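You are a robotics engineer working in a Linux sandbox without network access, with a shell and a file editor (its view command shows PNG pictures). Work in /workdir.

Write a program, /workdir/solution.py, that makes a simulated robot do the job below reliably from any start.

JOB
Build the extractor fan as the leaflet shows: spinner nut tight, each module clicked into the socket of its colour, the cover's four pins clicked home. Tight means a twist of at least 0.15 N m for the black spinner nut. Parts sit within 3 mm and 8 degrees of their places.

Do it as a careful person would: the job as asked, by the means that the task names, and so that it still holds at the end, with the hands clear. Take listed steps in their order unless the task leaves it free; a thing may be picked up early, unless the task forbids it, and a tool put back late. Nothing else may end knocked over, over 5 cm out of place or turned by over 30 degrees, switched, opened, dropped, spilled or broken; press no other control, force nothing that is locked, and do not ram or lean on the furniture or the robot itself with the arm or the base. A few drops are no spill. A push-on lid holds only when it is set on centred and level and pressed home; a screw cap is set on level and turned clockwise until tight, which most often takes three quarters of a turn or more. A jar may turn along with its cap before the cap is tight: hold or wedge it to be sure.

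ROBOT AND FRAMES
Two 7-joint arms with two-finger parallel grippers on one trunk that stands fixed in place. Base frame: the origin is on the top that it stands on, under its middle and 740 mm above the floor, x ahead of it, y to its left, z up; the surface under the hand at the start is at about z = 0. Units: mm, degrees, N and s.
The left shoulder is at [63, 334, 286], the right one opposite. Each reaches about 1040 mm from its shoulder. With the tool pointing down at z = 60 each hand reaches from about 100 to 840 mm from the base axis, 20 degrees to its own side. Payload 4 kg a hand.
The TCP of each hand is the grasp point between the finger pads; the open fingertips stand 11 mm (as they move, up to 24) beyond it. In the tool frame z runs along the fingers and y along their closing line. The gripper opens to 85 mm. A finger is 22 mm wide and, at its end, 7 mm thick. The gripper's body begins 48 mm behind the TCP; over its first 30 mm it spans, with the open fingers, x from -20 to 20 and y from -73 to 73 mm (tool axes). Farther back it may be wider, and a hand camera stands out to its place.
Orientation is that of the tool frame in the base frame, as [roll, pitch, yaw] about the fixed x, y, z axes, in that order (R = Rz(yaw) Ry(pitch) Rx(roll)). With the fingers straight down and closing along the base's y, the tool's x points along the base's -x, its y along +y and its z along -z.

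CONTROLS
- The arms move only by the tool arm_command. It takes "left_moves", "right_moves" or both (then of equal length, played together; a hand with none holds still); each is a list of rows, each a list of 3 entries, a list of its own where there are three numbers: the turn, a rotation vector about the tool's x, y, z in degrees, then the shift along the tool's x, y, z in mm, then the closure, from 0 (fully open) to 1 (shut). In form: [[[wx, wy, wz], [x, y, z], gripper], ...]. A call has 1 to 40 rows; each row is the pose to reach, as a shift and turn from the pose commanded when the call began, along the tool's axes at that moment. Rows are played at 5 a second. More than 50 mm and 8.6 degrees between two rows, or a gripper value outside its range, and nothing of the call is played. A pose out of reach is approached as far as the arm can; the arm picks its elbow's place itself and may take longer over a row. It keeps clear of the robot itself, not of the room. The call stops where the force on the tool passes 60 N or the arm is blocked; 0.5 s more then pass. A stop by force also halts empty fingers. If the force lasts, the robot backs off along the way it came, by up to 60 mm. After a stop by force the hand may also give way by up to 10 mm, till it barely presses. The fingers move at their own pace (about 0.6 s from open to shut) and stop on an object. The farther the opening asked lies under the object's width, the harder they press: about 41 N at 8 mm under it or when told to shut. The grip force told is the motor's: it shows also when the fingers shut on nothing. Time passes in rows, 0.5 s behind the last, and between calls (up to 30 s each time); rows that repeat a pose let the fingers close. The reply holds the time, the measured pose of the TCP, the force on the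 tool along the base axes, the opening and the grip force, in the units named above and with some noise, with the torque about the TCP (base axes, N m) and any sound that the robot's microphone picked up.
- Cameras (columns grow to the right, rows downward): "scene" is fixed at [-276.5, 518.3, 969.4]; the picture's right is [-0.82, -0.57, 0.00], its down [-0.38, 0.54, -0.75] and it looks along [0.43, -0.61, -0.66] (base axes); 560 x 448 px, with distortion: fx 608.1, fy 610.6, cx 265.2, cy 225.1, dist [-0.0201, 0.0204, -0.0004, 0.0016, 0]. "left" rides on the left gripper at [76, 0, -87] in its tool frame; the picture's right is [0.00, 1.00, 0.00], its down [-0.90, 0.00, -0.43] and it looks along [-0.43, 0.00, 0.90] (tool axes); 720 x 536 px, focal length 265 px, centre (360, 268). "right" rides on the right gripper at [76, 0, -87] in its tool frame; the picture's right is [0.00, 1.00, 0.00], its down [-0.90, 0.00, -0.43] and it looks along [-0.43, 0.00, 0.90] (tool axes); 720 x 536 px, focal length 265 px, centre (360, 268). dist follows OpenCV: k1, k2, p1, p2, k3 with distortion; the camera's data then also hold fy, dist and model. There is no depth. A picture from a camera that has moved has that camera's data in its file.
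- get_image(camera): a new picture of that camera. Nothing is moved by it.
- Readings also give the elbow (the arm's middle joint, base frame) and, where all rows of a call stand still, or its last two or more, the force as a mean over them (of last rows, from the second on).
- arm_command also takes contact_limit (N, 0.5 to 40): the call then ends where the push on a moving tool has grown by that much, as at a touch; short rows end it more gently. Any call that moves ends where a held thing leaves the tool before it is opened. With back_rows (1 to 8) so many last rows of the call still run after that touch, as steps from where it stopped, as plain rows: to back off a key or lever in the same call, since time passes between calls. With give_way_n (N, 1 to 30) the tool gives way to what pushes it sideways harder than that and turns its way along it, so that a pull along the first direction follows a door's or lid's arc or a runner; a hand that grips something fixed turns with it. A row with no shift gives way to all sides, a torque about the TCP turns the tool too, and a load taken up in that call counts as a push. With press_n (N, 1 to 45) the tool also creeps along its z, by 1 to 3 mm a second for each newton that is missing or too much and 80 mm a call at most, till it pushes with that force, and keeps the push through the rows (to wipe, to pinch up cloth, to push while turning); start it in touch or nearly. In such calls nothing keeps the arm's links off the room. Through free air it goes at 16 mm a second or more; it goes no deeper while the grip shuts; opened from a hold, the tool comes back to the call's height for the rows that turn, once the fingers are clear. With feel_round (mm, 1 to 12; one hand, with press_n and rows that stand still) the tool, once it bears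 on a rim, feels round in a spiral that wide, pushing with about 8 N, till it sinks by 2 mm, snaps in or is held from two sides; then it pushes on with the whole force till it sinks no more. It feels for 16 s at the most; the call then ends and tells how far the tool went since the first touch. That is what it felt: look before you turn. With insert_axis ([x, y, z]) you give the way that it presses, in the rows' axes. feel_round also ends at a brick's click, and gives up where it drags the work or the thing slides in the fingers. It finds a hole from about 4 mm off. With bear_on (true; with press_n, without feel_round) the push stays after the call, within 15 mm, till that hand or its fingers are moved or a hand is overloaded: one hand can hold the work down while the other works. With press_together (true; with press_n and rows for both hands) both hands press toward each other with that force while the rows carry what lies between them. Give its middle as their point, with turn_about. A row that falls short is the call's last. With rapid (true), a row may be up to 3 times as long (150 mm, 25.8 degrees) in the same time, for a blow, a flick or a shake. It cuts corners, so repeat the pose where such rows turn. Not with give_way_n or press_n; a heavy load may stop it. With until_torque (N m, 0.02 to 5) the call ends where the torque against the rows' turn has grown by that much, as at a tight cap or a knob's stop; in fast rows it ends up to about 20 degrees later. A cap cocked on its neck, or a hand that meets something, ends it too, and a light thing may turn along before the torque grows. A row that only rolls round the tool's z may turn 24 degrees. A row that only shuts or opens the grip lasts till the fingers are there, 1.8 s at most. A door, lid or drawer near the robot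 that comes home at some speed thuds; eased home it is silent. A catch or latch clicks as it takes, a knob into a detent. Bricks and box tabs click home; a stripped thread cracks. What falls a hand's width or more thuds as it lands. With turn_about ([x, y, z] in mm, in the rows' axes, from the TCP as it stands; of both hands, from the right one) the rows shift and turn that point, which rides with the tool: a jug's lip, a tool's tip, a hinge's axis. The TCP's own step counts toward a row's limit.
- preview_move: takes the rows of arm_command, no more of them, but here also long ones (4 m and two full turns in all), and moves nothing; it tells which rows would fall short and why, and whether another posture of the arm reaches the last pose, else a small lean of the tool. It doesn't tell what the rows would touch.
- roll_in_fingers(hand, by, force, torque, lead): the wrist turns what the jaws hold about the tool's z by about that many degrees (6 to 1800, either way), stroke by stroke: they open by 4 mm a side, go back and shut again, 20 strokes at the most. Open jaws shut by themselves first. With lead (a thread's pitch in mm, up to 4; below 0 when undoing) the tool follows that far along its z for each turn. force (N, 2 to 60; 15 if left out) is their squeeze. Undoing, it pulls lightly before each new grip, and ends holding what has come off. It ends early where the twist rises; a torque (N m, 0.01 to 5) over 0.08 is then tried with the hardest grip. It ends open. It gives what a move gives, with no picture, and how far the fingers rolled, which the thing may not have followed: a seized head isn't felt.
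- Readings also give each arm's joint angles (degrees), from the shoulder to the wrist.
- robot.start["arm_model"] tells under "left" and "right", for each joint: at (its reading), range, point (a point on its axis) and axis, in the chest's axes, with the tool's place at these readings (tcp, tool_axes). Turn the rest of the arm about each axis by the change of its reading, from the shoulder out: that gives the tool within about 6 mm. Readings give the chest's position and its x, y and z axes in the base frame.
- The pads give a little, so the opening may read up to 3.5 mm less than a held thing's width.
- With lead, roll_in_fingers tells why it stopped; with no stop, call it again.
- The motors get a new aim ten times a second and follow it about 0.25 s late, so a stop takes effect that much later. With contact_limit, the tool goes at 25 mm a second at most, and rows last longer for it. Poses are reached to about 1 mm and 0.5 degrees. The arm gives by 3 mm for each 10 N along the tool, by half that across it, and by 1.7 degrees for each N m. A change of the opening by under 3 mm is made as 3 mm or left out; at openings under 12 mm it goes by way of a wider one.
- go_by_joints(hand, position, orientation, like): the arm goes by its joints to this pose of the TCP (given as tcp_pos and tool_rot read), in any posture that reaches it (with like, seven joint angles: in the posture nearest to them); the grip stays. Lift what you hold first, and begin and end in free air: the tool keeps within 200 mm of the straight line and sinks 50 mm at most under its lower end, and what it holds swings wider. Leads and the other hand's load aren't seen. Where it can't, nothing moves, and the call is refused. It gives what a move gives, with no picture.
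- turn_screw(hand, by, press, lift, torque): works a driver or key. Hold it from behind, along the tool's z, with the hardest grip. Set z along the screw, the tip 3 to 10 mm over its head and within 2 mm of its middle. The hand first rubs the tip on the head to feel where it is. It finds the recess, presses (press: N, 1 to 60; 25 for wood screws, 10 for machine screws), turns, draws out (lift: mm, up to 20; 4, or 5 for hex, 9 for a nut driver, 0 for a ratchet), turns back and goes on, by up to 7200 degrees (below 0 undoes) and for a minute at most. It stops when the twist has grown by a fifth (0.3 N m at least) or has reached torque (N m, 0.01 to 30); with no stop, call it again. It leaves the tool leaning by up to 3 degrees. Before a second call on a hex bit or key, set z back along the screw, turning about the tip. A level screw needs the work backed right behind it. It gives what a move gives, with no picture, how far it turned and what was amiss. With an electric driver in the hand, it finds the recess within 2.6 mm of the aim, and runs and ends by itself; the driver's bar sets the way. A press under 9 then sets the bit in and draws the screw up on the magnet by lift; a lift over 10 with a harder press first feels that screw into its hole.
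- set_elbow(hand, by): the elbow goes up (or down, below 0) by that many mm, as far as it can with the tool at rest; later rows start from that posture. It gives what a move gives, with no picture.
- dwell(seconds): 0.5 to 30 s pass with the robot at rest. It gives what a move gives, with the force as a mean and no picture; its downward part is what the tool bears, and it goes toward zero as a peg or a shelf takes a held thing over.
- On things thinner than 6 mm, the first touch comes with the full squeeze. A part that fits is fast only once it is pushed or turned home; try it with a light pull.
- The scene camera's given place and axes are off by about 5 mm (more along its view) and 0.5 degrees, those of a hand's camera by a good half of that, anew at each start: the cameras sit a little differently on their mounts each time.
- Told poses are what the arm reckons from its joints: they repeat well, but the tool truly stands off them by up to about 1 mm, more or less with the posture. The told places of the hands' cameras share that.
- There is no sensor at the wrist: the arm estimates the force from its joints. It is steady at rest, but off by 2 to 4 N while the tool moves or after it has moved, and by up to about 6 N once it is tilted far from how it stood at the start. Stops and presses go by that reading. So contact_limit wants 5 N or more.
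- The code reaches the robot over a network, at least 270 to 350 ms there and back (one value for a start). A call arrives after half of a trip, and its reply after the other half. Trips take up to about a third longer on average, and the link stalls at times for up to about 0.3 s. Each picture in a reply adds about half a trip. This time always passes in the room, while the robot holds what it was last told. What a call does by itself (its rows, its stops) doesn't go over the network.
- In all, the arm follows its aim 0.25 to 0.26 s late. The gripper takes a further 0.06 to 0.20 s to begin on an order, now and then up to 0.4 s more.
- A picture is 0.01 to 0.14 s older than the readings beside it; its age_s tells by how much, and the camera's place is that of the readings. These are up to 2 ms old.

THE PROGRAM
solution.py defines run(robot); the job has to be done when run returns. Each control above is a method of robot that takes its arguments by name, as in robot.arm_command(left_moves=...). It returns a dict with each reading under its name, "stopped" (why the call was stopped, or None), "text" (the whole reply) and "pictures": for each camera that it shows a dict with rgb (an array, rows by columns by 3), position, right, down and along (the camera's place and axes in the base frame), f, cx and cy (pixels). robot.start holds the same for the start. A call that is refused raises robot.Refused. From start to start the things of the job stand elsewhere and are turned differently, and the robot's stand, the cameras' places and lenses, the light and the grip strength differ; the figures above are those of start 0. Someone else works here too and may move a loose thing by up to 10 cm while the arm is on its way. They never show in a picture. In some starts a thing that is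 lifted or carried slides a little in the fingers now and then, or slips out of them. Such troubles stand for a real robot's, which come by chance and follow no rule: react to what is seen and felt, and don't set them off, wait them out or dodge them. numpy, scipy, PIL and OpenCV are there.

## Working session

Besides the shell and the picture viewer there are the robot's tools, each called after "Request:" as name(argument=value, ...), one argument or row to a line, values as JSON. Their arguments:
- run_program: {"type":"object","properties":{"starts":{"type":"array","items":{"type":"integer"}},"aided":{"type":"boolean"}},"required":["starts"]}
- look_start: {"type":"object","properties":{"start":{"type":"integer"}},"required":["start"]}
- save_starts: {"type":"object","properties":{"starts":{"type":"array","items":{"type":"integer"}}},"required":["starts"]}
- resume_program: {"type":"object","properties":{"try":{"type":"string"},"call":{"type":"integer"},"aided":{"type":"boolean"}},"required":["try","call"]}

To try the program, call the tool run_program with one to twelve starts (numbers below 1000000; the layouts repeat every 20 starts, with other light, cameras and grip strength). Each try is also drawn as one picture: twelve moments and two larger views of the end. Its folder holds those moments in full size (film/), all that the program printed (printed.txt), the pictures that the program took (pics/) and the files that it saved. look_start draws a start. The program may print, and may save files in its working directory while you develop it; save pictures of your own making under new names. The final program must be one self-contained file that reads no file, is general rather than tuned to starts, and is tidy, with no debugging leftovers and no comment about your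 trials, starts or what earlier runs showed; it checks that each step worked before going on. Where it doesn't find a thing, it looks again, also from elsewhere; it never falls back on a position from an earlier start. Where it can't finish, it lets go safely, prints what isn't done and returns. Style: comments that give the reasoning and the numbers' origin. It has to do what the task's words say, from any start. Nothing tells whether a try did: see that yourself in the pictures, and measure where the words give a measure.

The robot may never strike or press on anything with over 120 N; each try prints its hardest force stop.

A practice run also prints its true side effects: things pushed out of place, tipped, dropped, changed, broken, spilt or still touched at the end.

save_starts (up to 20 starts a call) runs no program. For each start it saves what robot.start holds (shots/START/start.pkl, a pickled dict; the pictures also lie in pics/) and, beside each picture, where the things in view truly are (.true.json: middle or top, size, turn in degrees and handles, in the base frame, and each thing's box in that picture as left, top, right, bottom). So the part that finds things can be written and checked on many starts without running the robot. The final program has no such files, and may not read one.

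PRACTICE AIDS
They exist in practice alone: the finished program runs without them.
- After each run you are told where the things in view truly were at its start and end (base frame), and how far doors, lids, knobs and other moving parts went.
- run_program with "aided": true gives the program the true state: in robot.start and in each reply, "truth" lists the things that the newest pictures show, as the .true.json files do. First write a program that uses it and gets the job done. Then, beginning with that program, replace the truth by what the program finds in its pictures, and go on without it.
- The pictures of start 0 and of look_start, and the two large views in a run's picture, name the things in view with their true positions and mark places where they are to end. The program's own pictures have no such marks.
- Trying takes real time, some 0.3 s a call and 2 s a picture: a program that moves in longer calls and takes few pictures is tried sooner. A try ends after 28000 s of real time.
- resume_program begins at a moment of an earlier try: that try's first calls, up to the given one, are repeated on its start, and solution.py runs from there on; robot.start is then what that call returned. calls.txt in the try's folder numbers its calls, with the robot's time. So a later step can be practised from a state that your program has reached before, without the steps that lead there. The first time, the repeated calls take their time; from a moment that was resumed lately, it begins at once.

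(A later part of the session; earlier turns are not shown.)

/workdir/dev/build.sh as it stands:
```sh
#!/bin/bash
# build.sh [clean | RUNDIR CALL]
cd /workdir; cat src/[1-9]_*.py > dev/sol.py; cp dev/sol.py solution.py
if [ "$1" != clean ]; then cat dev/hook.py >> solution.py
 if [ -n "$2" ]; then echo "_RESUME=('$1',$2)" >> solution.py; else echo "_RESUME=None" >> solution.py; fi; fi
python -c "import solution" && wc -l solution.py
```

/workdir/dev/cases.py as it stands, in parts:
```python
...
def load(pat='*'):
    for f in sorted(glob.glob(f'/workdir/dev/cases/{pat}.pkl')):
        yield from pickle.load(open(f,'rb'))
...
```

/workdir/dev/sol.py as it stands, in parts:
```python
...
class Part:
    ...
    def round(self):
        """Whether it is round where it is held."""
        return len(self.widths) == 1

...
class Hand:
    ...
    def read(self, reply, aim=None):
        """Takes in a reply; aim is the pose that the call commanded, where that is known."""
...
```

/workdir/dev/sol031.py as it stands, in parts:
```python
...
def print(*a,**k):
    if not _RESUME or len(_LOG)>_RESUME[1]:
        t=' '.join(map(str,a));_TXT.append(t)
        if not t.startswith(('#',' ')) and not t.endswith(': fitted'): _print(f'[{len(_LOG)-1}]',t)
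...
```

View /workdir/runs/033_start201/film.png

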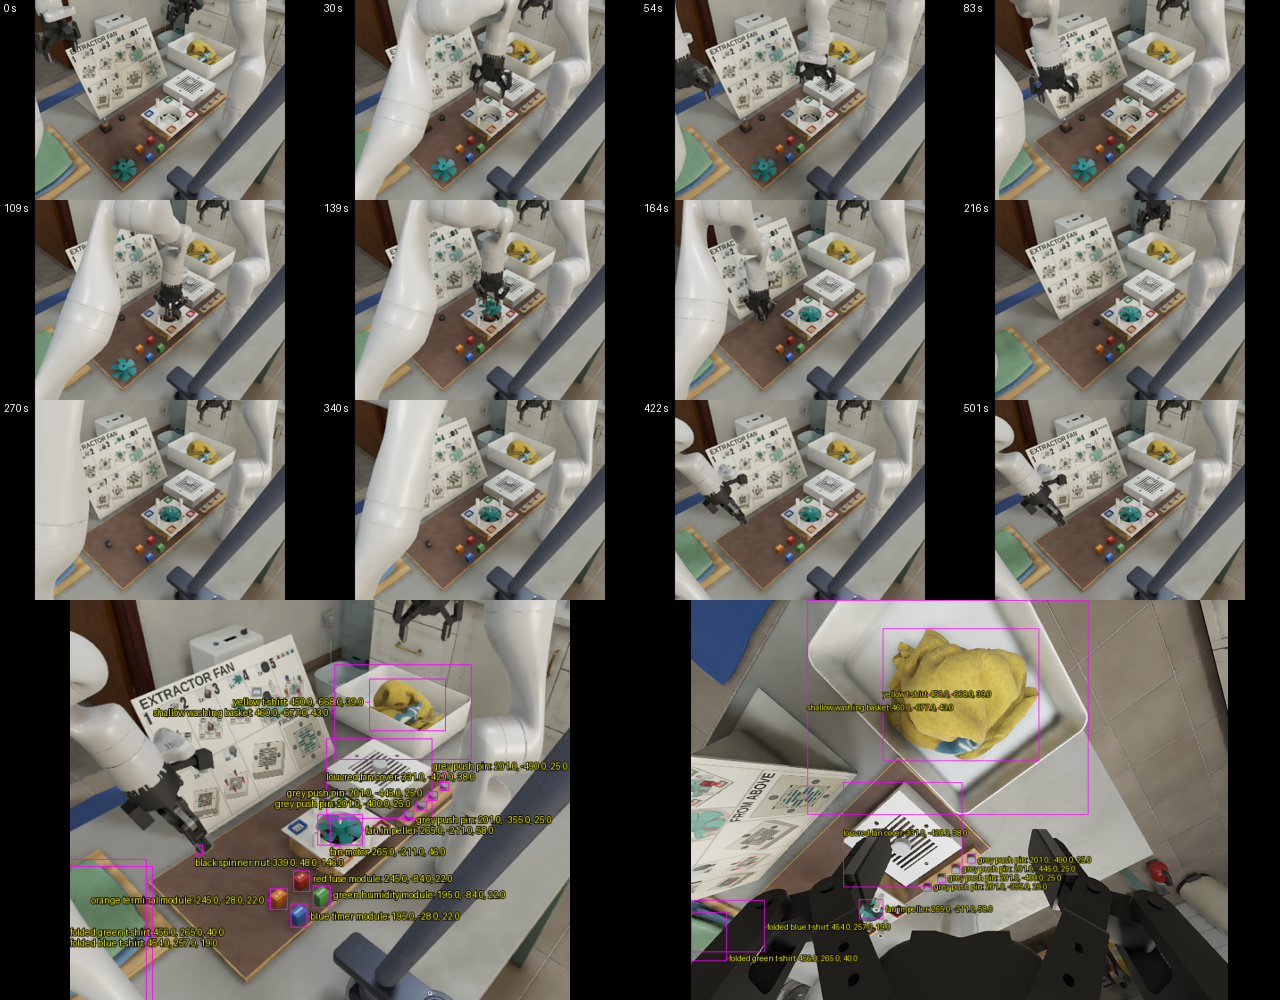

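```bash
cd /workdir; grep -n -i "force\|60" runs/033_start208/calls.txt | grep -v "changed by as much" | cut -c1-260 | head -20; echo; tail -32 runs/033_start209/calls.txt | cut -c1-200
```

```text
27:27 60.8 s set_elbow
60:60 125.1 s arm_command
81:81 160.3 s get_image
117:117 360.0 s arm_command
118:118 360.4 s get_image
140:140 460.0 s arm_command
160:160 498.1 s get_image
218:218 601.1 s arm_command
219:219 604.3 s arm_command
220:220 606.0 s arm_command
221:221 608.3 s arm_command
222:222 608.7 s get_image
248:248 660.0 s arm_command
249:249 660.4 s get_image
260:260 678.6 s get_image
360:360 870.1 s arm_command

347 808.5 s arm_command
348 812.0 s arm_command
349 813.6 s arm_command
350 815.7 s arm_command
351 817.9 s arm_command
352 818.2 s get_image
353 819.7 s arm_command
354 821.1 s set_elbow
355 823.3 s arm_command
356 823.6 s get_image
357 825.2 s arm_command
358 826.9 s arm_command
359 828.5 s arm_command
360 830.3 s arm_command
361 832.2 s arm_command
362 833.6 s set_elbow
363 836.0 s arm_command
364 837.9 s arm_command
365 838.2 s get_image
366 839.8 s arm_command
367 840.1 s get_image
368 841.6 s arm_command
369 844.1 s arm_command
370 847.1 s arm_command
371 848.5 s arm_command
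372 850.3 s arm_command
373 853.0 s arm_command
374 853.3 s get_image
375 855.1 s arm_command
376 858.8 s arm_command
377 860.4 s arm_command
378 864.1 s arm_command
```

```bash
cd /workdir; dev/build.sh
```

```text
1566 solution.py
```

Request:
run_program(
  starts=[201,202,208,209,210],
  aided=true,
)

```text
start 201: the program ran to its end; ended at 889 s after 364 calls; force stops 0; side effects: none; picture: runs/034_start201/film.png
truly, at the start (base frame, mm): fan motor middle [415.0, -10.0, 42.0], turned -90.0 degrees; fan impeller middle [227.0, 60.0, 21.0], turned -90.0 degrees; louvred fan cover middle [331.0, -420.0, 38.0], turned -90.0 degrees; black spinner nut middle [415.0, -90.0, 17.0], turned -90.0 degrees; blue timer module middle [195.0, -28.0, 22.0], turned -90.0 degrees; green humidity module middle [195.0, -84.0, 22.0], turned -90.0 degrees; orange terminal module middle [245.0, -28.0, 22.0], turned -90.0 degrees; red fuse module middle [245.0, -84.0, 22.0], turned -90.0 degrees; grey push pin middle [201.0, -355.0, 25.0], turned -90.0 degrees; grey push pin middle [201.0, -400.0, 25.0], turned -90.0 degrees; grey push pin middle [201.0, -445.0, 25.0], turned -90.0 degrees; grey push pin middle [201.0, -490.0, 25.0], turned -90.0 degrees; extractor fan leaflet middle [578.0, -234.0, 133.0], turned -89.0 degrees; yellow t-shirt middle [450.0, -668.0, 39.0], its own corners (two of the hem, then the upper outer ends) [[444.0, -748.0, 6.0], [427.0, -672.0, 5.0], [548.0, -653.0, 5.0], [376.0, -727.0, 7.0]], the middle of its top edge [504.0, -576.0, 6.0], 17% lying open; shallow washing basket middle [460.0, -677.0, 43.0], turned -91.0 degrees; folded green t-shirt middle [456.0, 265.0, 40.0], turned -89.0 degrees
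truly, at the end (base frame, mm): fan impeller middle [266.0, -212.0, 57.0], turned -89.0 degrees; louvred fan cover middle [266.0, -211.0, 79.0], turned -91.0 degrees; black spinner nut middle [266.0, -211.0, 77.0], turned -119.0 degrees; green humidity module middle [324.0, -268.0, 66.0], turned -90.0 degrees; orange terminal module middle [209.0, -154.0, 66.0], turned -91.0 degrees; grey push pin middle [332.0, -212.0, 90.0], turned -32.0 degrees; grey push pin middle [267.0, -145.0, 90.0], turned -27.0 degrees; grey push pin middle [200.0, -210.0, 90.0], turned 18.0 degrees; grey push pin middle [266.0, -277.0, 90.0], turned -47.0 degrees; yellow t-shirt middle [450.0, -668.0, 39.0], its own corners (two of the hem, then the upper outer ends) [[444.0, -748.0, 6.0], [427.0, -672.0, 5.0], [548.0, -653.0, 5.0], [376.0, -727.0, 7.0]], the middle of its top edge [504.0, -576.0, 6.0], 17% lying open; folded green t-shirt middle [456.0, 265.0, 40.0], turned -89.0 degrees; shallow washing basket middle [460.0, -677.0, 43.0], turned -91.0 degrees; folded blue t-shirt middle [454.0, 257.0, 19.0], turned -91.0 degrees; linen board middle [455.0, 258.0, 5.0], turned -90.0 degrees
[364] The fan is built.
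[364] real 1389 cpu 30 fitted 12

start 202: the program ran to its end; ended at 964 s after 401 calls; force stops 0; side effects: none; picture: runs/034_start202/film.png
truly, at the start (base frame, mm): fan motor middle [415.0, -10.0, 42.0], turned -90.0 degrees; fan impeller middle [227.0, 60.0, 21.0], turned -90.0 degrees; louvred fan cover middle [331.0, -420.0, 38.0], turned -90.0 degrees; black spinner nut middle [415.0, -90.0, 17.0], turned -90.0 degrees; blue timer module middle [195.0, -28.0, 22.0], turned -90.0 degrees; green humidity module middle [195.0, -84.0, 22.0], turned -90.0 degrees; orange terminal module middle [245.0, -28.0, 22.0], turned -90.0 degrees; red fuse module middle [245.0, -84.0, 22.0], turned -90.0 degrees; grey push pin middle [201.0, -355.0, 25.0], turned -90.0 degrees; grey push pin middle [201.0, -400.0, 25.0], turned -90.0 degrees; grey push pin middle [201.0, -445.0, 25.0], turned -90.0 degrees; grey push pin middle [201.0, -490.0, 25.0], turned -90.0 degrees; extractor fan leaflet middle [574.0, -193.0, 133.0], turned -89.0 degrees; yellow t-shirt middle [492.0, -659.0, 39.0], its own corners (two of the hem, then the upper outer ends) [[489.0, -740.0, 6.0], [470.0, -664.0, 5.0], [590.0, -640.0, 5.0], [421.0, -721.0, 7.0]], the middle of its top edge [543.0, -565.0, 6.0], 17% lying open; shallow washing basket middle [502.0, -667.0, 43.0], turned -89.0 degrees; folded green t-shirt middle [456.0, 265.0, 40.0], turned -89.0 degrees
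truly, at the end (base frame, mm): fan impeller middle [265.0, -211.0, 57.0], turned -92.0 degrees; louvred fan cover middle [265.0, -211.0, 79.0], turned -92.0 degrees; green humidity module middle [321.0, -270.0, 66.0], turned -92.0 degrees; orange terminal module middle [210.0, -153.0, 66.0], turned -93.0 degrees; grey push pin middle [331.0, -214.0, 90.0], turned -33.0 degrees; grey push pin middle [268.0, -145.0, 90.0], turned -36.0 degrees; grey push pin middle [200.0, -208.0, 90.0], turned 32.0 degrees; grey push pin middle [263.0, -277.0, 90.0], turned -46.0 degrees; folded green t-shirt middle [456.0, 265.0, 40.0], turned -89.0 degrees; yellow t-shirt middle [492.0, -659.0, 39.0], its own corners (two of the hem, then the upper outer ends) [[489.0, -740.0, 6.0], [470.0, -664.0, 5.0], [590.0, -640.0, 5.0], [421.0, -721.0, 7.0]], the middle of its top edge [543.0, -565.0, 6.0], 17% lying open; folded blue t-shirt middle [454.0, 257.0, 19.0], turned -91.0 degrees; shallow washing basket middle [502.0, -667.0, 43.0], turned -89.0 degrees; linen board middle [455.0, 258.0, 5.0], turned -90.0 degrees
[244] cover: the cover slipped out of the fingers
[401] The fan is built.
[401] real 1420 cpu 32 fitted 12

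start 208: the program ran to its end; ended at 925 s after 384 calls; force stops 0; side effects: none; picture: runs/034_start208/film.png
truly, at the start (base frame, mm): fan motor middle [415.0, -10.0, 42.0], turned -90.0 degrees; fan impeller middle [227.0, 60.0, 21.0], turned -90.0 degrees; louvred fan cover middle [331.0, -420.0, 38.0], turned -90.0 degrees; black spinner nut middle [415.0, -90.0, 17.0], turned -90.0 degrees; blue timer module middle [195.0, -28.0, 22.0], turned -90.0 degrees; green humidity module middle [195.0, -84.0, 22.0], turned -90.0 degrees; orange terminal module middle [245.0, -28.0, 22.0], turned -90.0 degrees; red fuse module middle [245.0, -84.0, 22.0], turned -90.0 degrees; grey push pin middle [201.0, -355.0, 25.0], turned -90.0 degrees; grey push pin middle [201.0, -400.0, 25.0], turned -90.0 degrees; grey push pin middle [201.0, -445.0, 25.0], turned -90.0 degrees; grey push pin middle [201.0, -490.0, 25.0], turned -90.0 degrees; extractor fan leaflet middle [577.0, -164.0, 133.0], turned -92.0 degrees; yellow t-shirt middle [445.0, -669.0, 39.0], its own corners (two of the hem, then the upper outer ends) [[440.0, -750.0, 6.0], [422.0, -674.0, 5.0], [543.0, -653.0, 5.0], [372.0, -730.0, 7.0]], the middle of its top edge [498.0, -577.0, 6.0], 17% lying open; folded green t-shirt middle [456.0, 265.0, 40.0], turned -89.0 degrees; shallow washing basket middle [455.0, -678.0, 43.0], turned -90.0 degrees
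truly, at the end (base frame, mm): fan motor middle [267.0, -211.0, 46.0], turned -92.0 degrees; fan impeller middle [267.0, -211.0, 57.0], turned -91.0 degrees; louvred fan cover middle [267.0, -211.0, 79.0], turned -92.0 degrees; black spinner nut middle [267.0, -211.0, 77.0], turned -120.0 degrees; green humidity module middle [322.0, -269.0, 66.0], turned -92.0 degrees; orange terminal module middle [211.0, -153.0, 66.0], turned -93.0 degrees; grey push pin middle [332.0, -214.0, 90.0], turned -32.0 degrees; grey push pin middle [269.0, -145.0, 90.0], turned -32.0 degrees; grey push pin middle [201.0, -208.0, 90.0], turned 44.0 degrees; grey push pin middle [264.0, -277.0, 90.0], turned -53.0 degrees; yellow t-shirt middle [445.0, -669.0, 39.0], its own corners (two of the hem, then the upper outer ends) [[440.0, -750.0, 6.0], [422.0, -674.0, 5.0], [543.0, -653.0, 5.0], [372.0, -730.0, 7.0]], the middle of its top edge [498.0, -577.0, 6.0], 17% lying open; folded green t-shirt middle [456.0, 265.0, 40.0], turned -89.0 degrees; shallow washing basket middle [455.0, -678.0, 43.0], turned -90.0 degrees; folded blue t-shirt middle [454.0, 257.0, 19.0], turned -91.0 degrees; linen board middle [455.0, 258.0, 5.0], turned -90.0 degrees
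[60] impeller: the impeller is no longer where it was seen
[384] The fan is built.
[384] real 1412 cpu 31 fitted 12

start 209: the program ran to its end; ended at 849 s after 360 calls; force stops 0; side effects: none; picture: runs/034_start209/film.png
truly, at the start (base frame, mm): fan motor middle [415.0, -10.0, 42.0], turned -90.0 degrees; fan impeller middle [227.0, 60.0, 21.0], turned -90.0 degrees; louvred fan cover middle [331.0, -420.0, 38.0], turned -90.0 degrees; black spinner nut middle [415.0, -90.0, 17.0], turned -90.0 degrees; blue timer module middle [195.0, -28.0, 22.0], turned -90.0 degrees; green humidity module middle [195.0, -84.0, 22.0], turned -90.0 degrees; orange terminal module middle [245.0, -28.0, 22.0], turned -90.0 degrees; red fuse module middle [245.0, -84.0, 22.0], turned -90.0 degrees; grey push pin middle [201.0, -355.0, 25.0], turned -90.0 degrees; grey push pin middle [201.0, -400.0, 25.0], turned -90.0 degrees; grey push pin middle [201.0, -445.0, 25.0], turned -90.0 degrees; grey push pin middle [201.0, -490.0, 25.0], turned -90.0 degrees; extractor fan leaflet middle [586.0, -180.0, 133.0], turned -89.0 degrees; yellow t-shirt middle [436.0, -657.0, 39.0], its own corners (two of the hem, then the upper outer ends) [[430.0, -737.0, 6.0], [413.0, -661.0, 5.0], [534.0, -641.0, 5.0], [362.0, -717.0, 7.0]], the middle of its top edge [489.0, -565.0, 6.0], 17% lying open; shallow washing basket middle [445.0, -666.0, 43.0], turned -90.0 degrees; fan housing middle [265.0, -210.0, 49.0], turned -90.0 degrees
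truly, at the end (base frame, mm): fan impeller middle [265.0, -211.0, 57.0], turned -93.0 degrees; louvred fan cover middle [266.0, -210.0, 79.0], turned -93.0 degrees; black spinner nut middle [265.0, -210.0, 77.0], turned -122.0 degrees; green humidity module middle [321.0, -269.0, 66.0], turned -93.0 degrees; grey push pin middle [269.0, -144.0, 90.0], turned -33.0 degrees; grey push pin middle [200.0, -207.0, 90.0], turned -49.0 degrees; grey push pin middle [332.0, -214.0, 90.0], turned -16.0 degrees; grey push pin middle [262.0, -276.0, 90.0], turned -50.0 degrees; yellow t-shirt middle [436.0, -657.0, 39.0], its own corners (two of the hem, then the upper outer ends) [[430.0, -737.0, 6.0], [413.0, -661.0, 5.0], [534.0, -641.0, 5.0], [362.0, -717.0, 7.0]], the middle of its top edge [489.0, -565.0, 6.0], 17% lying open; folded green t-shirt middle [456.0, 265.0, 40.0], turned -89.0 degrees; shallow washing basket middle [445.0, -666.0, 43.0], turned -90.0 degrees; folded blue t-shirt middle [454.0, 257.0, 19.0], turned -91.0 degrees; linen board middle [455.0, 258.0, 5.0], turned -90.0 degrees
[360] The fan is built.
[360] real 1326 cpu 29 fitted 12

start 210: the program ran to its end; ended at 1038 s after 437 calls; force stops 0; side effects: none; picture: runs/034_start210/film.png
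truly, at the start (base frame, mm): fan motor middle [415.0, -10.0, 42.0], turned -90.0 degrees; fan impeller middle [227.0, 60.0, 21.0], turned -90.0 degrees; louvred fan cover middle [331.0, -420.0, 38.0], turned -90.0 degrees; black spinner nut middle [415.0, -90.0, 17.0], turned -90.0 degrees; blue timer module middle [195.0, -28.0, 22.0], turned -90.0 degrees; green humidity module middle [195.0, -84.0, 22.0], turned -90.0 degrees; orange terminal module middle [245.0, -28.0, 22.0], turned -90.0 degrees; red fuse module middle [245.0, -84.0, 22.0], turned -90.0 degrees; grey push pin middle [201.0, -355.0, 25.0], turned -90.0 degrees; grey push pin middle [201.0, -400.0, 25.0], turned -90.0 degrees; grey push pin middle [201.0, -445.0, 25.0], turned -90.0 degrees; grey push pin middle [201.0, -490.0, 25.0], turned -90.0 degrees; extractor fan leaflet middle [586.0, -235.0, 133.0], turned -93.0 degrees; yellow t-shirt middle [444.0, -668.0, 39.0], its own corners (two of the hem, then the upper outer ends) [[439.0, -749.0, 6.0], [422.0, -673.0, 5.0], [543.0, -653.0, 5.0], [371.0, -728.0, 7.0]], the middle of its top edge [498.0, -576.0, 6.0], 17% lying open; fan housing middle [265.0, -210.0, 49.0], turned -90.0 degrees; shallow washing basket middle [454.0, -677.0, 43.0], turned -90.0 degrees
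truly, at the end (base frame, mm): fan impeller middle [266.0, -210.0, 57.0], turned -93.0 degrees; louvred fan cover middle [266.0, -210.0, 79.0], turned -93.0 degrees; black spinner nut middle [266.0, -210.0, 77.0], turned -124.0 degrees; green humidity module middle [321.0, -269.0, 66.0], turned -92.0 degrees; orange terminal module middle [211.0, -151.0, 66.0], turned -93.0 degrees; grey push pin middle [269.0, -144.0, 90.0], turned -34.0 degrees; grey push pin middle [332.0, -213.0, 90.0], turned -31.0 degrees; grey push pin middle [200.0, -207.0, 90.0], turned -11.0 degrees; grey push pin middle [263.0, -276.0, 90.0], turned -53.0 degrees; yellow t-shirt middle [444.0, -668.0, 39.0], its own corners (two of the hem, then the upper outer ends) [[439.0, -749.0, 6.0], [422.0, -673.0, 5.0], [543.0, -653.0, 5.0], [371.0, -728.0, 7.0]], the middle of its top edge [498.0, -576.0, 6.0], 17% lying open; folded green t-shirt middle [456.0, 265.0, 40.0], turned -89.0 degrees; shallow washing basket middle [454.0, -677.0, 43.0], turned -90.0 degrees; folded blue t-shirt middle [454.0, 257.0, 19.0], turned -91.0 degrees; linen board middle [455.0, 258.0, 5.0], turned -90.0 degrees
[37] motor: the motor is no longer where it was seen
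[65] motor: the motor slipped out of the fingers
[234] orange module: the orange module slipped out of the fingers
[437] The fan is built.
[437] real 1519 cpu 54 fitted 12
```

```bash
cd /workdir; python - <<'EOF'
for run in ('033_start208','034_start208'):
    L=[l.split() for l in open(f'runs/{run}/calls.txt') if l.strip() and l.split()[0].isdigit()]
    t=0;out=[]
    for l in L:
        c={'arm_command':'a','get_image':'I','set_elbow':'E','roll_in_fingers':'R'}.get(l[3],l[3]);d=float(l[1])-t;t=float(l[1])
        out.append(f"\n{l[0]}:I" if c=='I' and out and len(''.join(out).split('\n')[-1])>110 else ' I' if c=='I' else f" {c}{d:.1f}")
    if run.startswith('033'): print(run,''.join(out))
EOF
cat runs/033_start208/printed.txt | head -3; ls runs/033_start208/film | head -20
cat dev/sol.py > solution.py; cat >> solution.py <<'EOF'

def run(robot):
    print(robot.start.get('text'))
    print(robot.start['left_joint angles'], robot.start['left_tcp_pos'], robot.start['left_tool_rot'])
EOF
```

```text
033_start208  a4.8 a1.4 a1.3 E2.3 a4.8 a2.9 I a3.9 a3.6 I a4.2 I a4.3 I a2.2 E1.7 a4.0 I a2.6 a1.3 E1.9 a5.0 a1.4 I a2.3 a1.3 E1.2 a4.2
29:I a4.4 I a3.7 I a5.3 I a2.1 E2.6 a2.9 a1.9 I a1.7 a2.7 a1.7 a1.8 a4.0 a4.2 I a1.9 I a1.9 a2.3 a1.7 I a1.8 I a1.8 a2.2 a1.6
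59:I a1.7 I a1.8 a3.6 a1.5 a2.4 I a2.5 I a3.6 I a2.2 I a1.8 a1.6 a1.7 a1.8 a4.2 a2.1 I a2.0 I a1.7 a5.0 a1.5 a1.9
86:I a2.5 I a3.2 I a2.4 I a1.6 a2.1 a1.6 a1.9 a3.6 a2.0 I a1.9 I a1.7 a2.4 R63.0 R71.9 a1.4 a2.1 I a1.4 E2.1 a4.9 a1.2
113:I a5.5 a1.3 E1.2 a3.6 I a2.3 a1.9 a1.5 I a2.7 a1.8 R7.2 a2.9 R7.5 a2.9 R7.4 a2.9 R7.2 a2.9 R7.4 a2.9 R7.5 a2.9 R12.1 a1.5 R12.5 a1.4 a2.1 a1.5 a2.2 a3.8
145:I a4.9 I a3.1 I a2.8 I a1.7 a2.0 a1.7 a1.9 a3.4 a2.9 I a1.9 I a1.6 a1.9 a1.1 a2.5 a1.2 a1.5 a1.8 a1.3 I a1.8 a3.1 a1.7 a2.5
174:I a2.6 I a1.7 a2.0 a1.7 a1.9 a3.7 a2.8 I a1.8 I a1.7 a1.8 a1.1 a2.7 a1.8 a1.9 a1.2 I a1.8 a3.7 a3.7 a1.6 a3.1
199:I a3.3 I a1.7 a2.0 a1.5 a1.9 a3.1 a3.6 I a1.8 I a1.7 a2.1 a2.6 a1.5 a2.7 a1.3 I a1.9 a3.2 a1.7 a2.3 I a2.6 I a1.8 a2.0 a1.7 a1.9 a3.5 a2.9
231:I a1.9 I a1.8 a2.1 a2.1 a1.5 a1.8 a1.7 I a1.9 a3.2 a3.0 a1.7 a3.3 a3.7 I a3.4 I a2.4 I a1.9 a1.9 a1.6 a1.8 a3.7 a1.9
258:I a1.8 I a1.7 a5.0 a1.5 a1.9 I a2.8 I a4.3 a4.0 I a1.7 E1.3 a2.1 I a1.6 a1.7 a1.4 a1.9 a3.6 a1.8 I a1.7 I a1.5 a2.3 a1.1 a3.0 a1.5 a1.8 a2.9
291:I a1.8 a3.8 a3.2 a1.0 a1.7 a2.4 I a2.5 a2.3 I a1.7 a1.6 a1.7 a1.9 a2.0 E1.5 a3.5 a1.7 I a1.7 I a1.5 a2.7 a3.0 a1.5 a1.9 a2.9
319:I a1.6 a4.0 a1.7 a2.8 a3.4 I a2.8 a2.5 I a1.7 a1.7 a1.5 a1.8 a4.0 a1.7 I a1.8 I a1.6 a2.5 a2.3 a1.4 a2.0 a4.0 a3.7
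345:I a1.7 a3.6 a1.7 a3.0 a2.7 I a3.2 a2.1 I a1.7 a1.7 a1.5 a1.8 a3.9 a1.7 I a1.8 I a1.5 a2.5 a2.4 a1.6 a1.9 a3.4 a3.9
371:I a1.8 a4.0 a1.1 a1.6 a4.0
motor: fitted
impeller: fitted
nut: fitted
00_0s.png
01_30s.png
02_61s.png
03_90s.png
04_115s.png
05_146s.png
06_197s.png
07_378s.png
08_470s.png
09_581s.png
10_754s.png
11_903s.png
```

Request:
resume_program(
  try="033_start201",
  call=179,
  aided=true,
)

```text
start 201: the program ran to its end; ended at 407 s after 0 calls; force stops 0; side effects: fan spinner is still touched; picture: runs/035_start201/film.png
truly, at the start (base frame, mm): fan motor middle [415.0, -10.0, 42.0], turned -90.0 degrees; fan impeller middle [227.0, 60.0, 21.0], turned -90.0 degrees; louvred fan cover middle [331.0, -420.0, 38.0], turned -90.0 degrees; black spinner nut middle [415.0, -90.0, 17.0], turned -90.0 degrees; blue timer module middle [195.0, -28.0, 22.0], turned -90.0 degrees; green humidity module middle [195.0, -84.0, 22.0], turned -90.0 degrees; orange terminal module middle [245.0, -28.0, 22.0], turned -90.0 degrees; red fuse module middle [245.0, -84.0, 22.0], turned -90.0 degrees; grey push pin middle [201.0, -355.0, 25.0], turned -90.0 degrees; grey push pin middle [201.0, -400.0, 25.0], turned -90.0 degrees; grey push pin middle [201.0, -445.0, 25.0], turned -90.0 degrees; grey push pin middle [201.0, -490.0, 25.0], turned -90.0 degrees; extractor fan leaflet middle [578.0, -234.0, 133.0], turned -89.0 degrees; yellow t-shirt middle [450.0, -668.0, 39.0], its own corners (two of the hem, then the upper outer ends) [[444.0, -748.0, 6.0], [427.0, -672.0, 5.0], [548.0, -653.0, 5.0], [376.0, -727.0, 7.0]], the middle of its top edge [504.0, -576.0, 6.0], 17% lying open; shallow washing basket middle [460.0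, -677.0, 43.0], turned -91.0 degrees; folded green t-shirt middle [456.0, 265.0, 40.0], turned -89.0 degrees
truly, at the end (base frame, mm): fan motor middle [265.0, -211.0, 46.0], turned -90.0 degrees; fan impeller middle [265.0, -211.0, 58.0], turned -88.0 degrees; louvred fan cover middle [331.0, -420.0, 38.0], turned -90.0 degrees; black spinner nut middle [344.0, 36.0, 138.0], turned 112.0 degrees; blue timer module middle [195.0, -28.0, 22.0], turned -90.0 degrees; green humidity module middle [195.0, -84.0, 22.0], turned -90.0 degrees; orange terminal module middle [245.0, -28.0, 22.0], turned -90.0 degrees; red fuse module middle [245.0, -84.0, 22.0], turned -90.0 degrees; grey push pin middle [201.0, -355.0, 25.0], turned -90.0 degrees; grey push pin middle [201.0, -400.0, 25.0], turned -90.0 degrees; grey push pin middle [201.0, -445.0, 25.0], turned -90.0 degrees; grey push pin middle [201.0, -490.0, 25.0], turned -90.0 degrees; yellow t-shirt middle [450.0, -668.0, 39.0], its own corners (two of the hem, then the upper outer ends) [[444.0, -748.0, 6.0], [427.0, -672.0, 5.0], [548.0, -653.0, 5.0], [376.0, -727.0, 7.0]], the middle of its top edge [504.0, -576.0, 6.0], 17% lying open; shallow washing basket middle [460.0, -677.0, 43.0], turned -91.0 degrees; folded green t-shirt middle [456.0, 265.0, 40.0], turned -89.0 degrees; folded blue t-shirt middle [454.0, 257.0, 19.0], turned -91.0 degrees
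time_s: 407.1
left_tcp_pos: [348.7, 40.3, 157.1]
left_tool_rot: [166.6, -20.7, -94.2]
left_wrist_force: [-1.6, -1.7, -0.2]
left_moment: [0.36, -0.21, -0.04]
left_grip_width: 25.6
left_finger_force: 38.3
left_joint angles: [175.2, -32.6, 138.2, 109.1, 175.5, -48.0, -113.0]
left_elbow: [284.1, 332.1, 643.1]
left hand out of reach, approached as far as the arm can: row 4 (row 4: joint 1, 5 at its end (1 is at the shoulder); short by 3.0 mm and 3.0 degrees)
right_tcp_pos: [389.6, -621.0, 279.4]
right_tool_rot: [-180.0, 0.1, -41.3]
right_wrist_force: [-0.6, 1.2, 0.2]
right_moment: [-0.05, -0.06, 0.25]
right_grip_width: 85.2
right_finger_force: 0.1
right_joint angles: [-37.3, 19.4, 6.1, 88.0, -2.1, 72.9, 2.3]
right_elbow: [167.9, -419.1, 683.1]
left joints allow a turn about the tool's z of: [280.0, -60.0]
chest position: [-0.1, -0.2, 285.8]
chest axes: [[1.0, 0.0, 0.0], [0.0, 1.0, 0.0], [0.0, 0.0, 1.0]]
[175.2, -32.6, 138.2, 109.1, 175.5, -48.0, -113.0] [348.7, 40.3, 157.1] [166.6, -20.7, -94.2]
```

```bash
cd /workdir; grep -c go_by runs/033_start2*/calls.txt | tr '\n' ' '; cat > solution.py <<'EOF'
import numpy as np
from scipy.spatial.transform import Rotation as R
def run(robot):
    def show(tag,r):
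        print(tag,r['time_s'],r['left_tcp_pos'],r['left_tool_rot'],[round(x) for x in r['left_joint angles']],r['left_grip_width'],r['stopped'],[l for l in r['text'].split('\n') if 'reach' in l or 'heard' in l]);return r
    def gbj(pos,rot,like):
        try: return show('gbj',robot.go_by_joints(hand='left',position=list(pos),orientation=list(rot),**({'like':like} if like else {})))
        except robot.Refused as e: print('refused',pos,rot,like,e)
    r=robot.start
    M=R.from_euler('xyz',r['left_tool_rot'],degrees=True).as_matrix()
    rows=[[[0,0,0],(M.T@[0,0,20.*k]).tolist(),1.0] for k in range(1,10)]
    print(robot.preview_move(left_moves=rows)['text'][:900])
    r=show('up',robot.arm_command(left_moves=rows))
    print(robot.preview_move(left_moves=[[[0,0,0],[0,0,0],1.0]])['text'][:900])
    for pos,rot,like in [(r['left_tcp_pos'],r['left_tool_rot'],[45,20,0,90,0,70,0]),([390,334,380],[180,0,0],[0,20,0,90,0,70,0]),([390,100,380],[180,0,-35],[35,20,0,90,0,70,0]),([390,334,380],[180,0,0],None)]:
        if gbj(pos,rot,like): break
EOF
```

```text
runs/033_start200/calls.txt:0 runs/033_start201/calls.txt:0 runs/033_start202/calls.txt:0 runs/033_start203/calls.txt:0 runs/033_start204/calls.txt:0 runs/033_start205/calls.txt:0 runs/033_start206/calls.txt:0 runs/033_start207/calls.txt:0 runs/033_start208/calls.txt:0 runs/033_start209/calls.txt:0 runs/033_start210/calls.txt:0 runs/033_start211/calls.txt:0 
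```

Request:
resume_program(
  try="033_start201",
  call=179,
  aided=true,
)

```text
start 201: the program ran to its end; ended at 417 s after 7 calls; force stops 0; side effects: fan spinner is still touched; picture: runs/036_start201/film.png
truly, at the start (base frame, mm): fan motor middle [415.0, -10.0, 42.0], turned -90.0 degrees; fan impeller middle [227.0, 60.0, 21.0], turned -90.0 degrees; louvred fan cover middle [331.0, -420.0, 38.0], turned -90.0 degrees; black spinner nut middle [415.0, -90.0, 17.0], turned -90.0 degrees; blue timer module middle [195.0, -28.0, 22.0], turned -90.0 degrees; green humidity module middle [195.0, -84.0, 22.0], turned -90.0 degrees; orange terminal module middle [245.0, -28.0, 22.0], turned -90.0 degrees; red fuse module middle [245.0, -84.0, 22.0], turned -90.0 degrees; grey push pin middle [201.0, -355.0, 25.0], turned -90.0 degrees; grey push pin middle [201.0, -400.0, 25.0], turned -90.0 degrees; grey push pin middle [201.0, -445.0, 25.0], turned -90.0 degrees; grey push pin middle [201.0, -490.0, 25.0], turned -90.0 degrees; extractor fan leaflet middle [578.0, -234.0, 133.0], turned -89.0 degrees; yellow t-shirt middle [450.0, -668.0, 39.0], its own corners (two of the hem, then the upper outer ends) [[444.0, -748.0, 6.0], [427.0, -672.0, 5.0], [548.0, -653.0, 5.0], [376.0, -727.0, 7.0]], the middle of its top edge [504.0, -576.0, 6.0], 17% lying open; shallow washing basket middle [460.0, -677.0, 43.0], turned -91.0 degrees; folded green t-shirt middle [456.0, 265.0, 40.0], turned -89.0 degrees
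truly, at the end (base frame, mm): fan motor middle [265.0, -211.0, 46.0], turned -90.0 degrees; fan impeller middle [265.0, -211.0, 58.0], turned -88.0 degrees; louvred fan cover middle [331.0, -420.0, 38.0], turned -90.0 degrees; black spinner nut middle [388.0, 334.0, 361.0], turned 177.0 degrees; blue timer module middle [195.0, -28.0, 22.0], turned -90.0 degrees; green humidity module middle [195.0, -84.0, 22.0], turned -90.0 degrees; orange terminal module middle [245.0, -28.0, 22.0], turned -90.0 degrees; red fuse module middle [245.0, -84.0, 22.0], turned -90.0 degrees; grey push pin middle [201.0, -355.0, 25.0], turned -90.0 degrees; grey push pin middle [201.0, -400.0, 25.0], turned -90.0 degrees; grey push pin middle [201.0, -445.0, 25.0], turned -90.0 degrees; grey push pin middle [201.0, -490.0, 25.0], turned -90.0 degrees; yellow t-shirt middle [450.0, -668.0, 39.0], its own corners (two of the hem, then the upper outer ends) [[444.0, -748.0, 6.0], [427.0, -672.0, 5.0], [548.0, -653.0, 5.0], [376.0, -727.0, 7.0]], the middle of its top edge [504.0, -576.0, 6.0], 17% lying open; shallow washing basket middle [460.0, -677.0, 43.0], turned -91.0 degrees; folded green t-shirt middle [456.0, 265.0, 40.0], turned -89.0 degrees; folded blue t-shirt middle [454.0, 257.0, 19.0], turned -91.0 degrees
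every row is in reach
up 410.1 [348.9, 40.6, 336.9] [166.5, -20.7, -94.1] [170, -19, 133, 90, 169, -78, -117] 25.6 None []
every row is in reach
refused [348.9, 40.6, 336.9] [166.5, -20.7, -94.1] [45, 20, 0, 90, 0, 70, 0] it found no way there; nothing moved
refused [390, 334, 380] [180, 0, 0] [0, 20, 0, 90, 0, 70, 0] it found no way there; nothing moved
refused [390, 100, 380] [180, 0, -35] [35, 20, 0, 90, 0, 70, 0] it found no way there; nothing moved
gbj 416.8 [389.5, 334.3, 380.1] [179.9, 0.0, 0.2] [73, 23, 106, 93, 158, -94, -148] 25.6 None []
```

```bash
cd /workdir; cat > dev/t35.py <<'EOF'
import re,glob,sys
rx=re.compile(r'^#(\d+) [\d.]+ ([lr]) (\S+) (\[[^]]*\]) y(\S+) .* q\[([^]]*)\]')
for f in sorted(glob.glob('/workdir/runs/0[23][0-9]_*/log.txt')):
    if int(f.split('/')[-2][:3])<int(sys.argv[1]): continue
    prev={};n=0;ev=[]
    for l in open(f):
        m=rx.match(l)
        if not m: continue
        q=[int(x) for x in m[6].split(',')];bad=q[5]<5 or abs(q[2])>100 or abs(q[4])>100
        if bad and not prev.get(m[2],(0,0))[1]: ev.append(f"   #{m[1]} {m[2]} {m[3][:24]} {m[4]} y{m[5]} {prev.get(m[2],(0,))[0]} -> {q}")
        n+=bad;prev[m[2]]=(q,bad)
    if ev: print(f.split('/')[-2],'bad calls',n,'unwinds',open(f).read().count(' unwind'));print('\n'.join(ev[:4]))
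EOF
python dev/t35.py 28 | cut -c1-170 | head -70; python - <<'EOF'
import json,glob,numpy as np
for f in sorted(glob.glob('/workdir/runs/033_start201/pics/*.json'))[-16:]:
    j=json.load(open(f)); r,d,a=(np.array(j[k]) for k in('right','down','along'))
    z=-0.43*d+0.9*a; x=-0.9*d-0.43*a; tcp=np.array(j['position'])-76*x+87*z
    print(f.split('/')[-1],tcp.round(),'z',z.round(2),'wrist',(tcp-309.5*z).round(),'camera bearing',round(np.degrees(np.arctan2(r[1],r[0]))+90))
EOF
```

```text
028_start21 bad calls 76 unwinds 1
   #213 l move<travel<look_at [257.1, -132.3, 138.7] y113 [23, 7, 9, 105, -1, 69, 2] -> [71, 24, 6, 127, 24, -7, -25]
   #226 l move<travel<look_at [284.3, -179.8, 118.1] y114 [13, 6, 4, 106, -1, 69, 1] -> [71, 32, 7, 118, 32, -6, -33]
   #241 l move<travel<look_at [240.8, -85.8, 130.2] y114 [12, 5, 16, 107, -2, 68, 2] -> [85, 23, 24, 137, 36, -16, -37]
   #295 l move<travel<look_at [240.9, -87.6, 132.5] y114 [16, 5, 13, 107, -1, 68, 2] -> [80, 22, 18, 136, 30, -14, -31]
028_start22 bad calls 3 unwinds 0
   #93 l move<travel<look_at [182.0, -168.7, 137.6] y104 [23, 5, 16, 106, -2, 68, 2] -> [82, 26, 7, 125, 30, -7, -30]
   #107 l move<travel<look_at [188.0, -109.0, 136.0] y106 [23, 5, 18, 106, -2, 68, 2] -> [89, 22, 19, 135, 33, -14, -34]
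   #155 l move<travel<look_at [282.5, -174.1, 137.9] y114 [22, 6, 15, 106, -2, 69, 2] -> [67, 29, 2, 118, 19, -2, -19]
028_start23 bad calls 1 unwinds 0
   #55 l move<travel<look_at [228.1, -116.6, 137.8] y111 [27, 6, 19, 106, -2, 69, 3] -> [75, 23, 8, 132, 18, -9, -18]
028_start24 bad calls 5 unwinds 1
   #180 l move<travel<look_at [202.7, -208.6, 138.2] y105 [26, 5, 26, 107, -2, 69, 3] -> [76, 29, 1, 117, 29, -1, -29]
   #245 l move<travel<take [313.3, -413.9, 67.6] y125 [65, 50, -11, 74, 16, 32, -12] -> [89, 59, 22, 78, 17, 4, -45]
   #248 l lower<take<fit_part [311.6, -415.5, 38.2] y127 [91, 61, 25, 76, 15, 6, -48] -> [91, 63, 26, 76, 14, 4, -48]
   #1172 l move<travel<look_at [177.6, -240.7, 130.8] y102 [57, 11, 36, 101, -7, 70, 8] -> [78, 32, 0, 113, -9, 0, 9]
028_start26 bad calls 16 unwinds 0
   #105 l move<travel<look_at [190.2, -222.0, 130.5] y104 [46, 9, 27, 102, -4, 70, 5] -> [76, 31, 0, 115, 2, -1, -2]
   #201 l move<travel<look_at [349.9, -25.0, 94.8] y130 [9, 12, 43, 102, -8, 70, 10] -> [58, 29, 10, 137, 12, -22, -13]
   #227 l move<travel<look_at [350.6, -24.6, 93.3] y129 [-8, 10, 22, 101, -4, 70, 5] -> [70, 31, 26, 138, 30, -25, -33]
   #255 l move<travel<look_at [350.7, -24.2, 94.2] y129 [-28, 10, -3, 101, 1, 69, -1] -> [80, 34, 40, 138, 44, -30, -47]
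028_start27 bad calls 7 unwinds 0
   #47 l move<travel<look_at [339.0, 34.3, 111.0] y134 [44, 46, 17, 74, -29, 82, -34] -> [46, 21, -1, 135, -8, -1, 9]
   #130 l move<travel<look_at [231.2, -119.2, 137.9] y111 [32, 6, 24, 106, -3, 69, 4] -> [73, 23, 5, 131, 11, -9, -12]
028_start28 bad calls 3 unwinds 0
   #79 l move<travel<look_at [286.6, -119.5, 140.6] y117 [30, 6, 19, 106, -2, 69, 2] -> [64, 24, 2, 127, 8, -6, -8]
   #131 l move<travel<look_at [213.5, -162.9, 139.0] y107 [26, 5, 24, 107, -2, 68, 3] -> [76, 26, 5, 125, 22, -6, -22]
   #381 l move<travel<look_at [177.1, -241.1, 130.3] y102 [52, 11, 30, 101, -6, 70, 7] -> [78, 32, 0, 113, -2, 0, 3]
028_start29 bad calls 2 unwinds 0
   #116 l move<travel<look_at [264.7, -36.8, 126.2] y119 [50, 40, 8, 86, -32, 66, -56] -> [58, 19, -3, 132, 11, 3, -11]
028_start30 bad calls 6 unwinds 0
   #80 l move<travel<look_at [177.8, -239.8, 128.5] y102 [35, 10, 10, 100, -2, 70, 2] -> [78, 32, 0, 113, 16, 0, -16]
   #127 l move<travel<look_at [190.9, -215.0, 129.7] y104 [41, 8, 22, 103, -3, 69, 4] -> [78, 30, 1, 117, 9, -2, -10]
   #138 l move<travel<look_at [243.0, -274.8, 119.2] y107 [39, 13, 8, 97, -2, 70, 3] -> [72, 38, -2, 103, 10, 4, -10]
   #161 l move<travel<look_at [243.7, -275.5, 119.3] y107 [33, 9, 9, 102, -1, 69, 2] -> [71, 38, -2, 103, 15, 4, -15]
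028_start31 bad calls 3 unwinds 0
   #105 l move<travel<look_at [190.2, -102.1, 138.3] y106 [22, 5, 18, 107, -2, 69, 3] -> [89, 21, 20, 136, 33, -14, -34]
   #264 l lower<set_down<recover [320.1, 0.4, 42.0] y135 [62, 30, 11, 127, -25, 8, 17] -> [58, 34, 7, 128, -26, 4, 17]
029_start45 bad calls 2 unwinds 0
   #243 r lower<set_down<recover [319.9, 0.4, 37.1] y-75 [-20, 67, -55, 126, -14, 5, 107] -> [-19, 70, -54, 126, -12, 3, 108]
030_start52 bad calls 56 unwinds 1
   #58 r move<travel<look_at [346.8, -70.8, 127.5] y-138 [45, 38, -23, 90, 39, 71, 49] -> [41, 16, -1, 138, 5, 2, -5]
   #161 r raise_elbow<travel<make_ [390.4, -470.6, 279.9] y157 [95, -26, 96, 104, 26, 75, -28] -> [102, -15, 116, 103, 14, 70, -14]
   #273 r move<travel<take [331.9, -422.6, 105.1] y180 [72, -11, 85, 132, 14, 50, -16] -> [112, -29, 120, 133, 42, 39, -24]
   #280 r raise_elbow<travel<set_i [331.8, -422.8, 192.1] y-180 [93, -20, 99, 125, 25, 54, -8] -> [100, -12, 114, 125, 14, 51, 6]
030_start54 bad calls 2 unwinds 0
   #54 r move<travel<look_at [348.0, -69.9, 126.8] y-138 [58, 36, -2, 90, 27, 65, 59] -> [42, 16, 1, 138, -21, 1, 21]
030_start55 bad calls 100 unwinds 4
   #453 r move<travel<look_at [232.4, -336.7, 130.4] y63 [-70, -8, -66, 144, -1, 38, -80] -> [-106, -24, -101, 140, -14, 42, -101]
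   #456 r raise_elbow<travel<make_ [231.8, -336.8, 149.7] y63 [-99, -21, -94, 138, -10, 46, -104] -> [-120, -9, -126, 139, 8, 45, -129]
   #989 r move<travel<set_down [341.0, 39.7, 149.8] y-90 [25, 14, -23, 125, 16, 46, -66] -> [-18, 53, -66, 130, 160, 6, -93]
   #1056 l move<travel<set_down [339.7, 39.8, 156.0] y-165 [0, 34, -24, 110, -30, 52, 99] -> [30, 39, -60, 119, -109, -75, 35]
030_start57 bad calls 64 unwinds 1
   #384 l move<travel<set_in [265.3, -128.1, 157.3] y92 [52, 59, -6, 55, -19, 98, -37] -> [21, 32, -43, 123, 8, 0, 27]
030_start58 bad calls 17 unwinds 0
   #375 r move<travel<look_at [356.5, -65.9, 118.1] y-138 [43, 39, -24, 89, 41, 70, 49] -> [42, 19, 0, 137, 9, 0, -9]
   #751 l move<travel<set_down [202.7, -355.9, 154.8] y88 [59, 67, -63, 48, 56, 77, -8] -> [58, 80, -104, 47, 94, 97, -13]
030_start59 bad calls 40 unwinds 4
   #143 r move<travel<recover [390.1, -329.5, 379.2] y-180 [-75, 11, -84, 145, 51, 34, -98] -> [-62, 32, -102, 89, 31, 97, -38]
   #166 l move<withdraw<recover [320.8, -355.6, 96.6] y89 [49, 62, -27, 77, -13, 5, 49] -> [43, 56, -31, 87, -12, 4, 50]
   #221 l move<withdraw<recover [320.7, -353.3, 93.4] y89 [48, 63, -28, 77, -5, 6, 42] -> [42, 56, -32, 87, -4, 3, 43]
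   #257 r move<travel<look_at [288.7, -206.4, 307.7] y-152 [-31, 9, -82, 145, 52, 48, -132] -> [-37, 46, -120, 110, 38, 95, -60]
030_start60 bad calls 56 unwinds 1
   #58 r move<travel<look_at [348.6, -69.3, 126.6] y-138 [46, 38, -20, 90, 38, 70, 50] -> [42, 16, 0, 137, 3, 2, -3]
   #169 r raise_elbow<travel<make_ [389.3, -467.0, 280.0] y158 [95, -26, 95, 104, 27, 75, -29] -> [133, -9, 156, 103, 4, 69, 0]
   #289 r move<travel<take [331.4, -419.9, 103.9] y180 [72, -11, 84, 132, 15, 51, -17] -> [113, -29, 120, 134, 42, 39, -25]
   #296 r raise_elbow<travel<set_i [331.0, -419.9, 193.0] y179 [92, -19, 98, 126, 24, 54, -8] -> [101, -10, 116, 125, 12, 51, 7]
030_start61 bad calls 2 unwinds 0
   #56 r move<travel<look_at [346.7, -69.8, 125.3] y-138 [44, 38, -24, 90, 40, 71, 48] -> [41, 17, -1, 138, 6, 1, -6]
030_start62 bad calls 57 unwinds 1
098_left.json [387. -58. 150.] z [-0.  0. -1.] wrist [387. -58. 459.] camera bearing -50
100_left.json [414. -91.  63.] z [ 0. -0. -1.] wrist [414. -91. 372.] camera bearing -60
108_left.json [ 250. -174.  193.] z [-0.  0. -1.] wrist [ 250. -174.  502.] camera bearing -69
114_right.json [ 348. -146.  195.] z [-0.36 -0.23 -0.9 ] wrist [459. -76. 474.] camera bearing 33
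117_right.json [ 345. -158.  195.] z [-0.23  0.35 -0.9 ] wrist [ 416. -267.  475.] camera bearing -57
120_right.json [ 337. -143.  195.] z [ 0.23 -0.35 -0.9 ] wrist [267. -33. 475.] camera bearing 123
123_right.json [ 345. -251.  142.] z [-0.02  0.57 -0.82] wrist [ 353. -428.  395.] camera bearing 93
130_left.json [329. -77. 133.] z [ 0. -0. -1.] wrist [328. -77. 442.] camera bearing -56
134_left.json [349. -97.  63.] z [ 0.08 -0.76 -0.64] wrist [325. 138. 261.] camera bearing -84
157_left.json [ 250. -174.  193.] z [-0. -0. -1.] wrist [ 251. -174.  502.] camera bearing -69
166_left.json [351.  32. 143.] z [-0.3  0.3 -0.9] wrist [443. -62. 423.] camera bearing -45
176_left.json [339.  32. 143.] z [ 0.3  0.3 -0.9] wrist [246. -59. 423.] camera bearing 224
185_left.json [352.  61. 163.] z [-0.28 -0.29 -0.91] wrist [440. 150. 445.] camera bearing 44
196_left.json [295.  89. 120.] z [ 0.18 -0.19 -0.96] wrist [239. 147. 418.] camera bearing -46
205_left.json [299.  87. 138.] z [ 0.12 -0.12 -0.98] wrist [262. 125. 442.] camera bearing -45
215_left.json [349.  41.  80.] z [-0.35 -0.5  -0.79] wrist [458. 195. 325.] camera bearing 255
```

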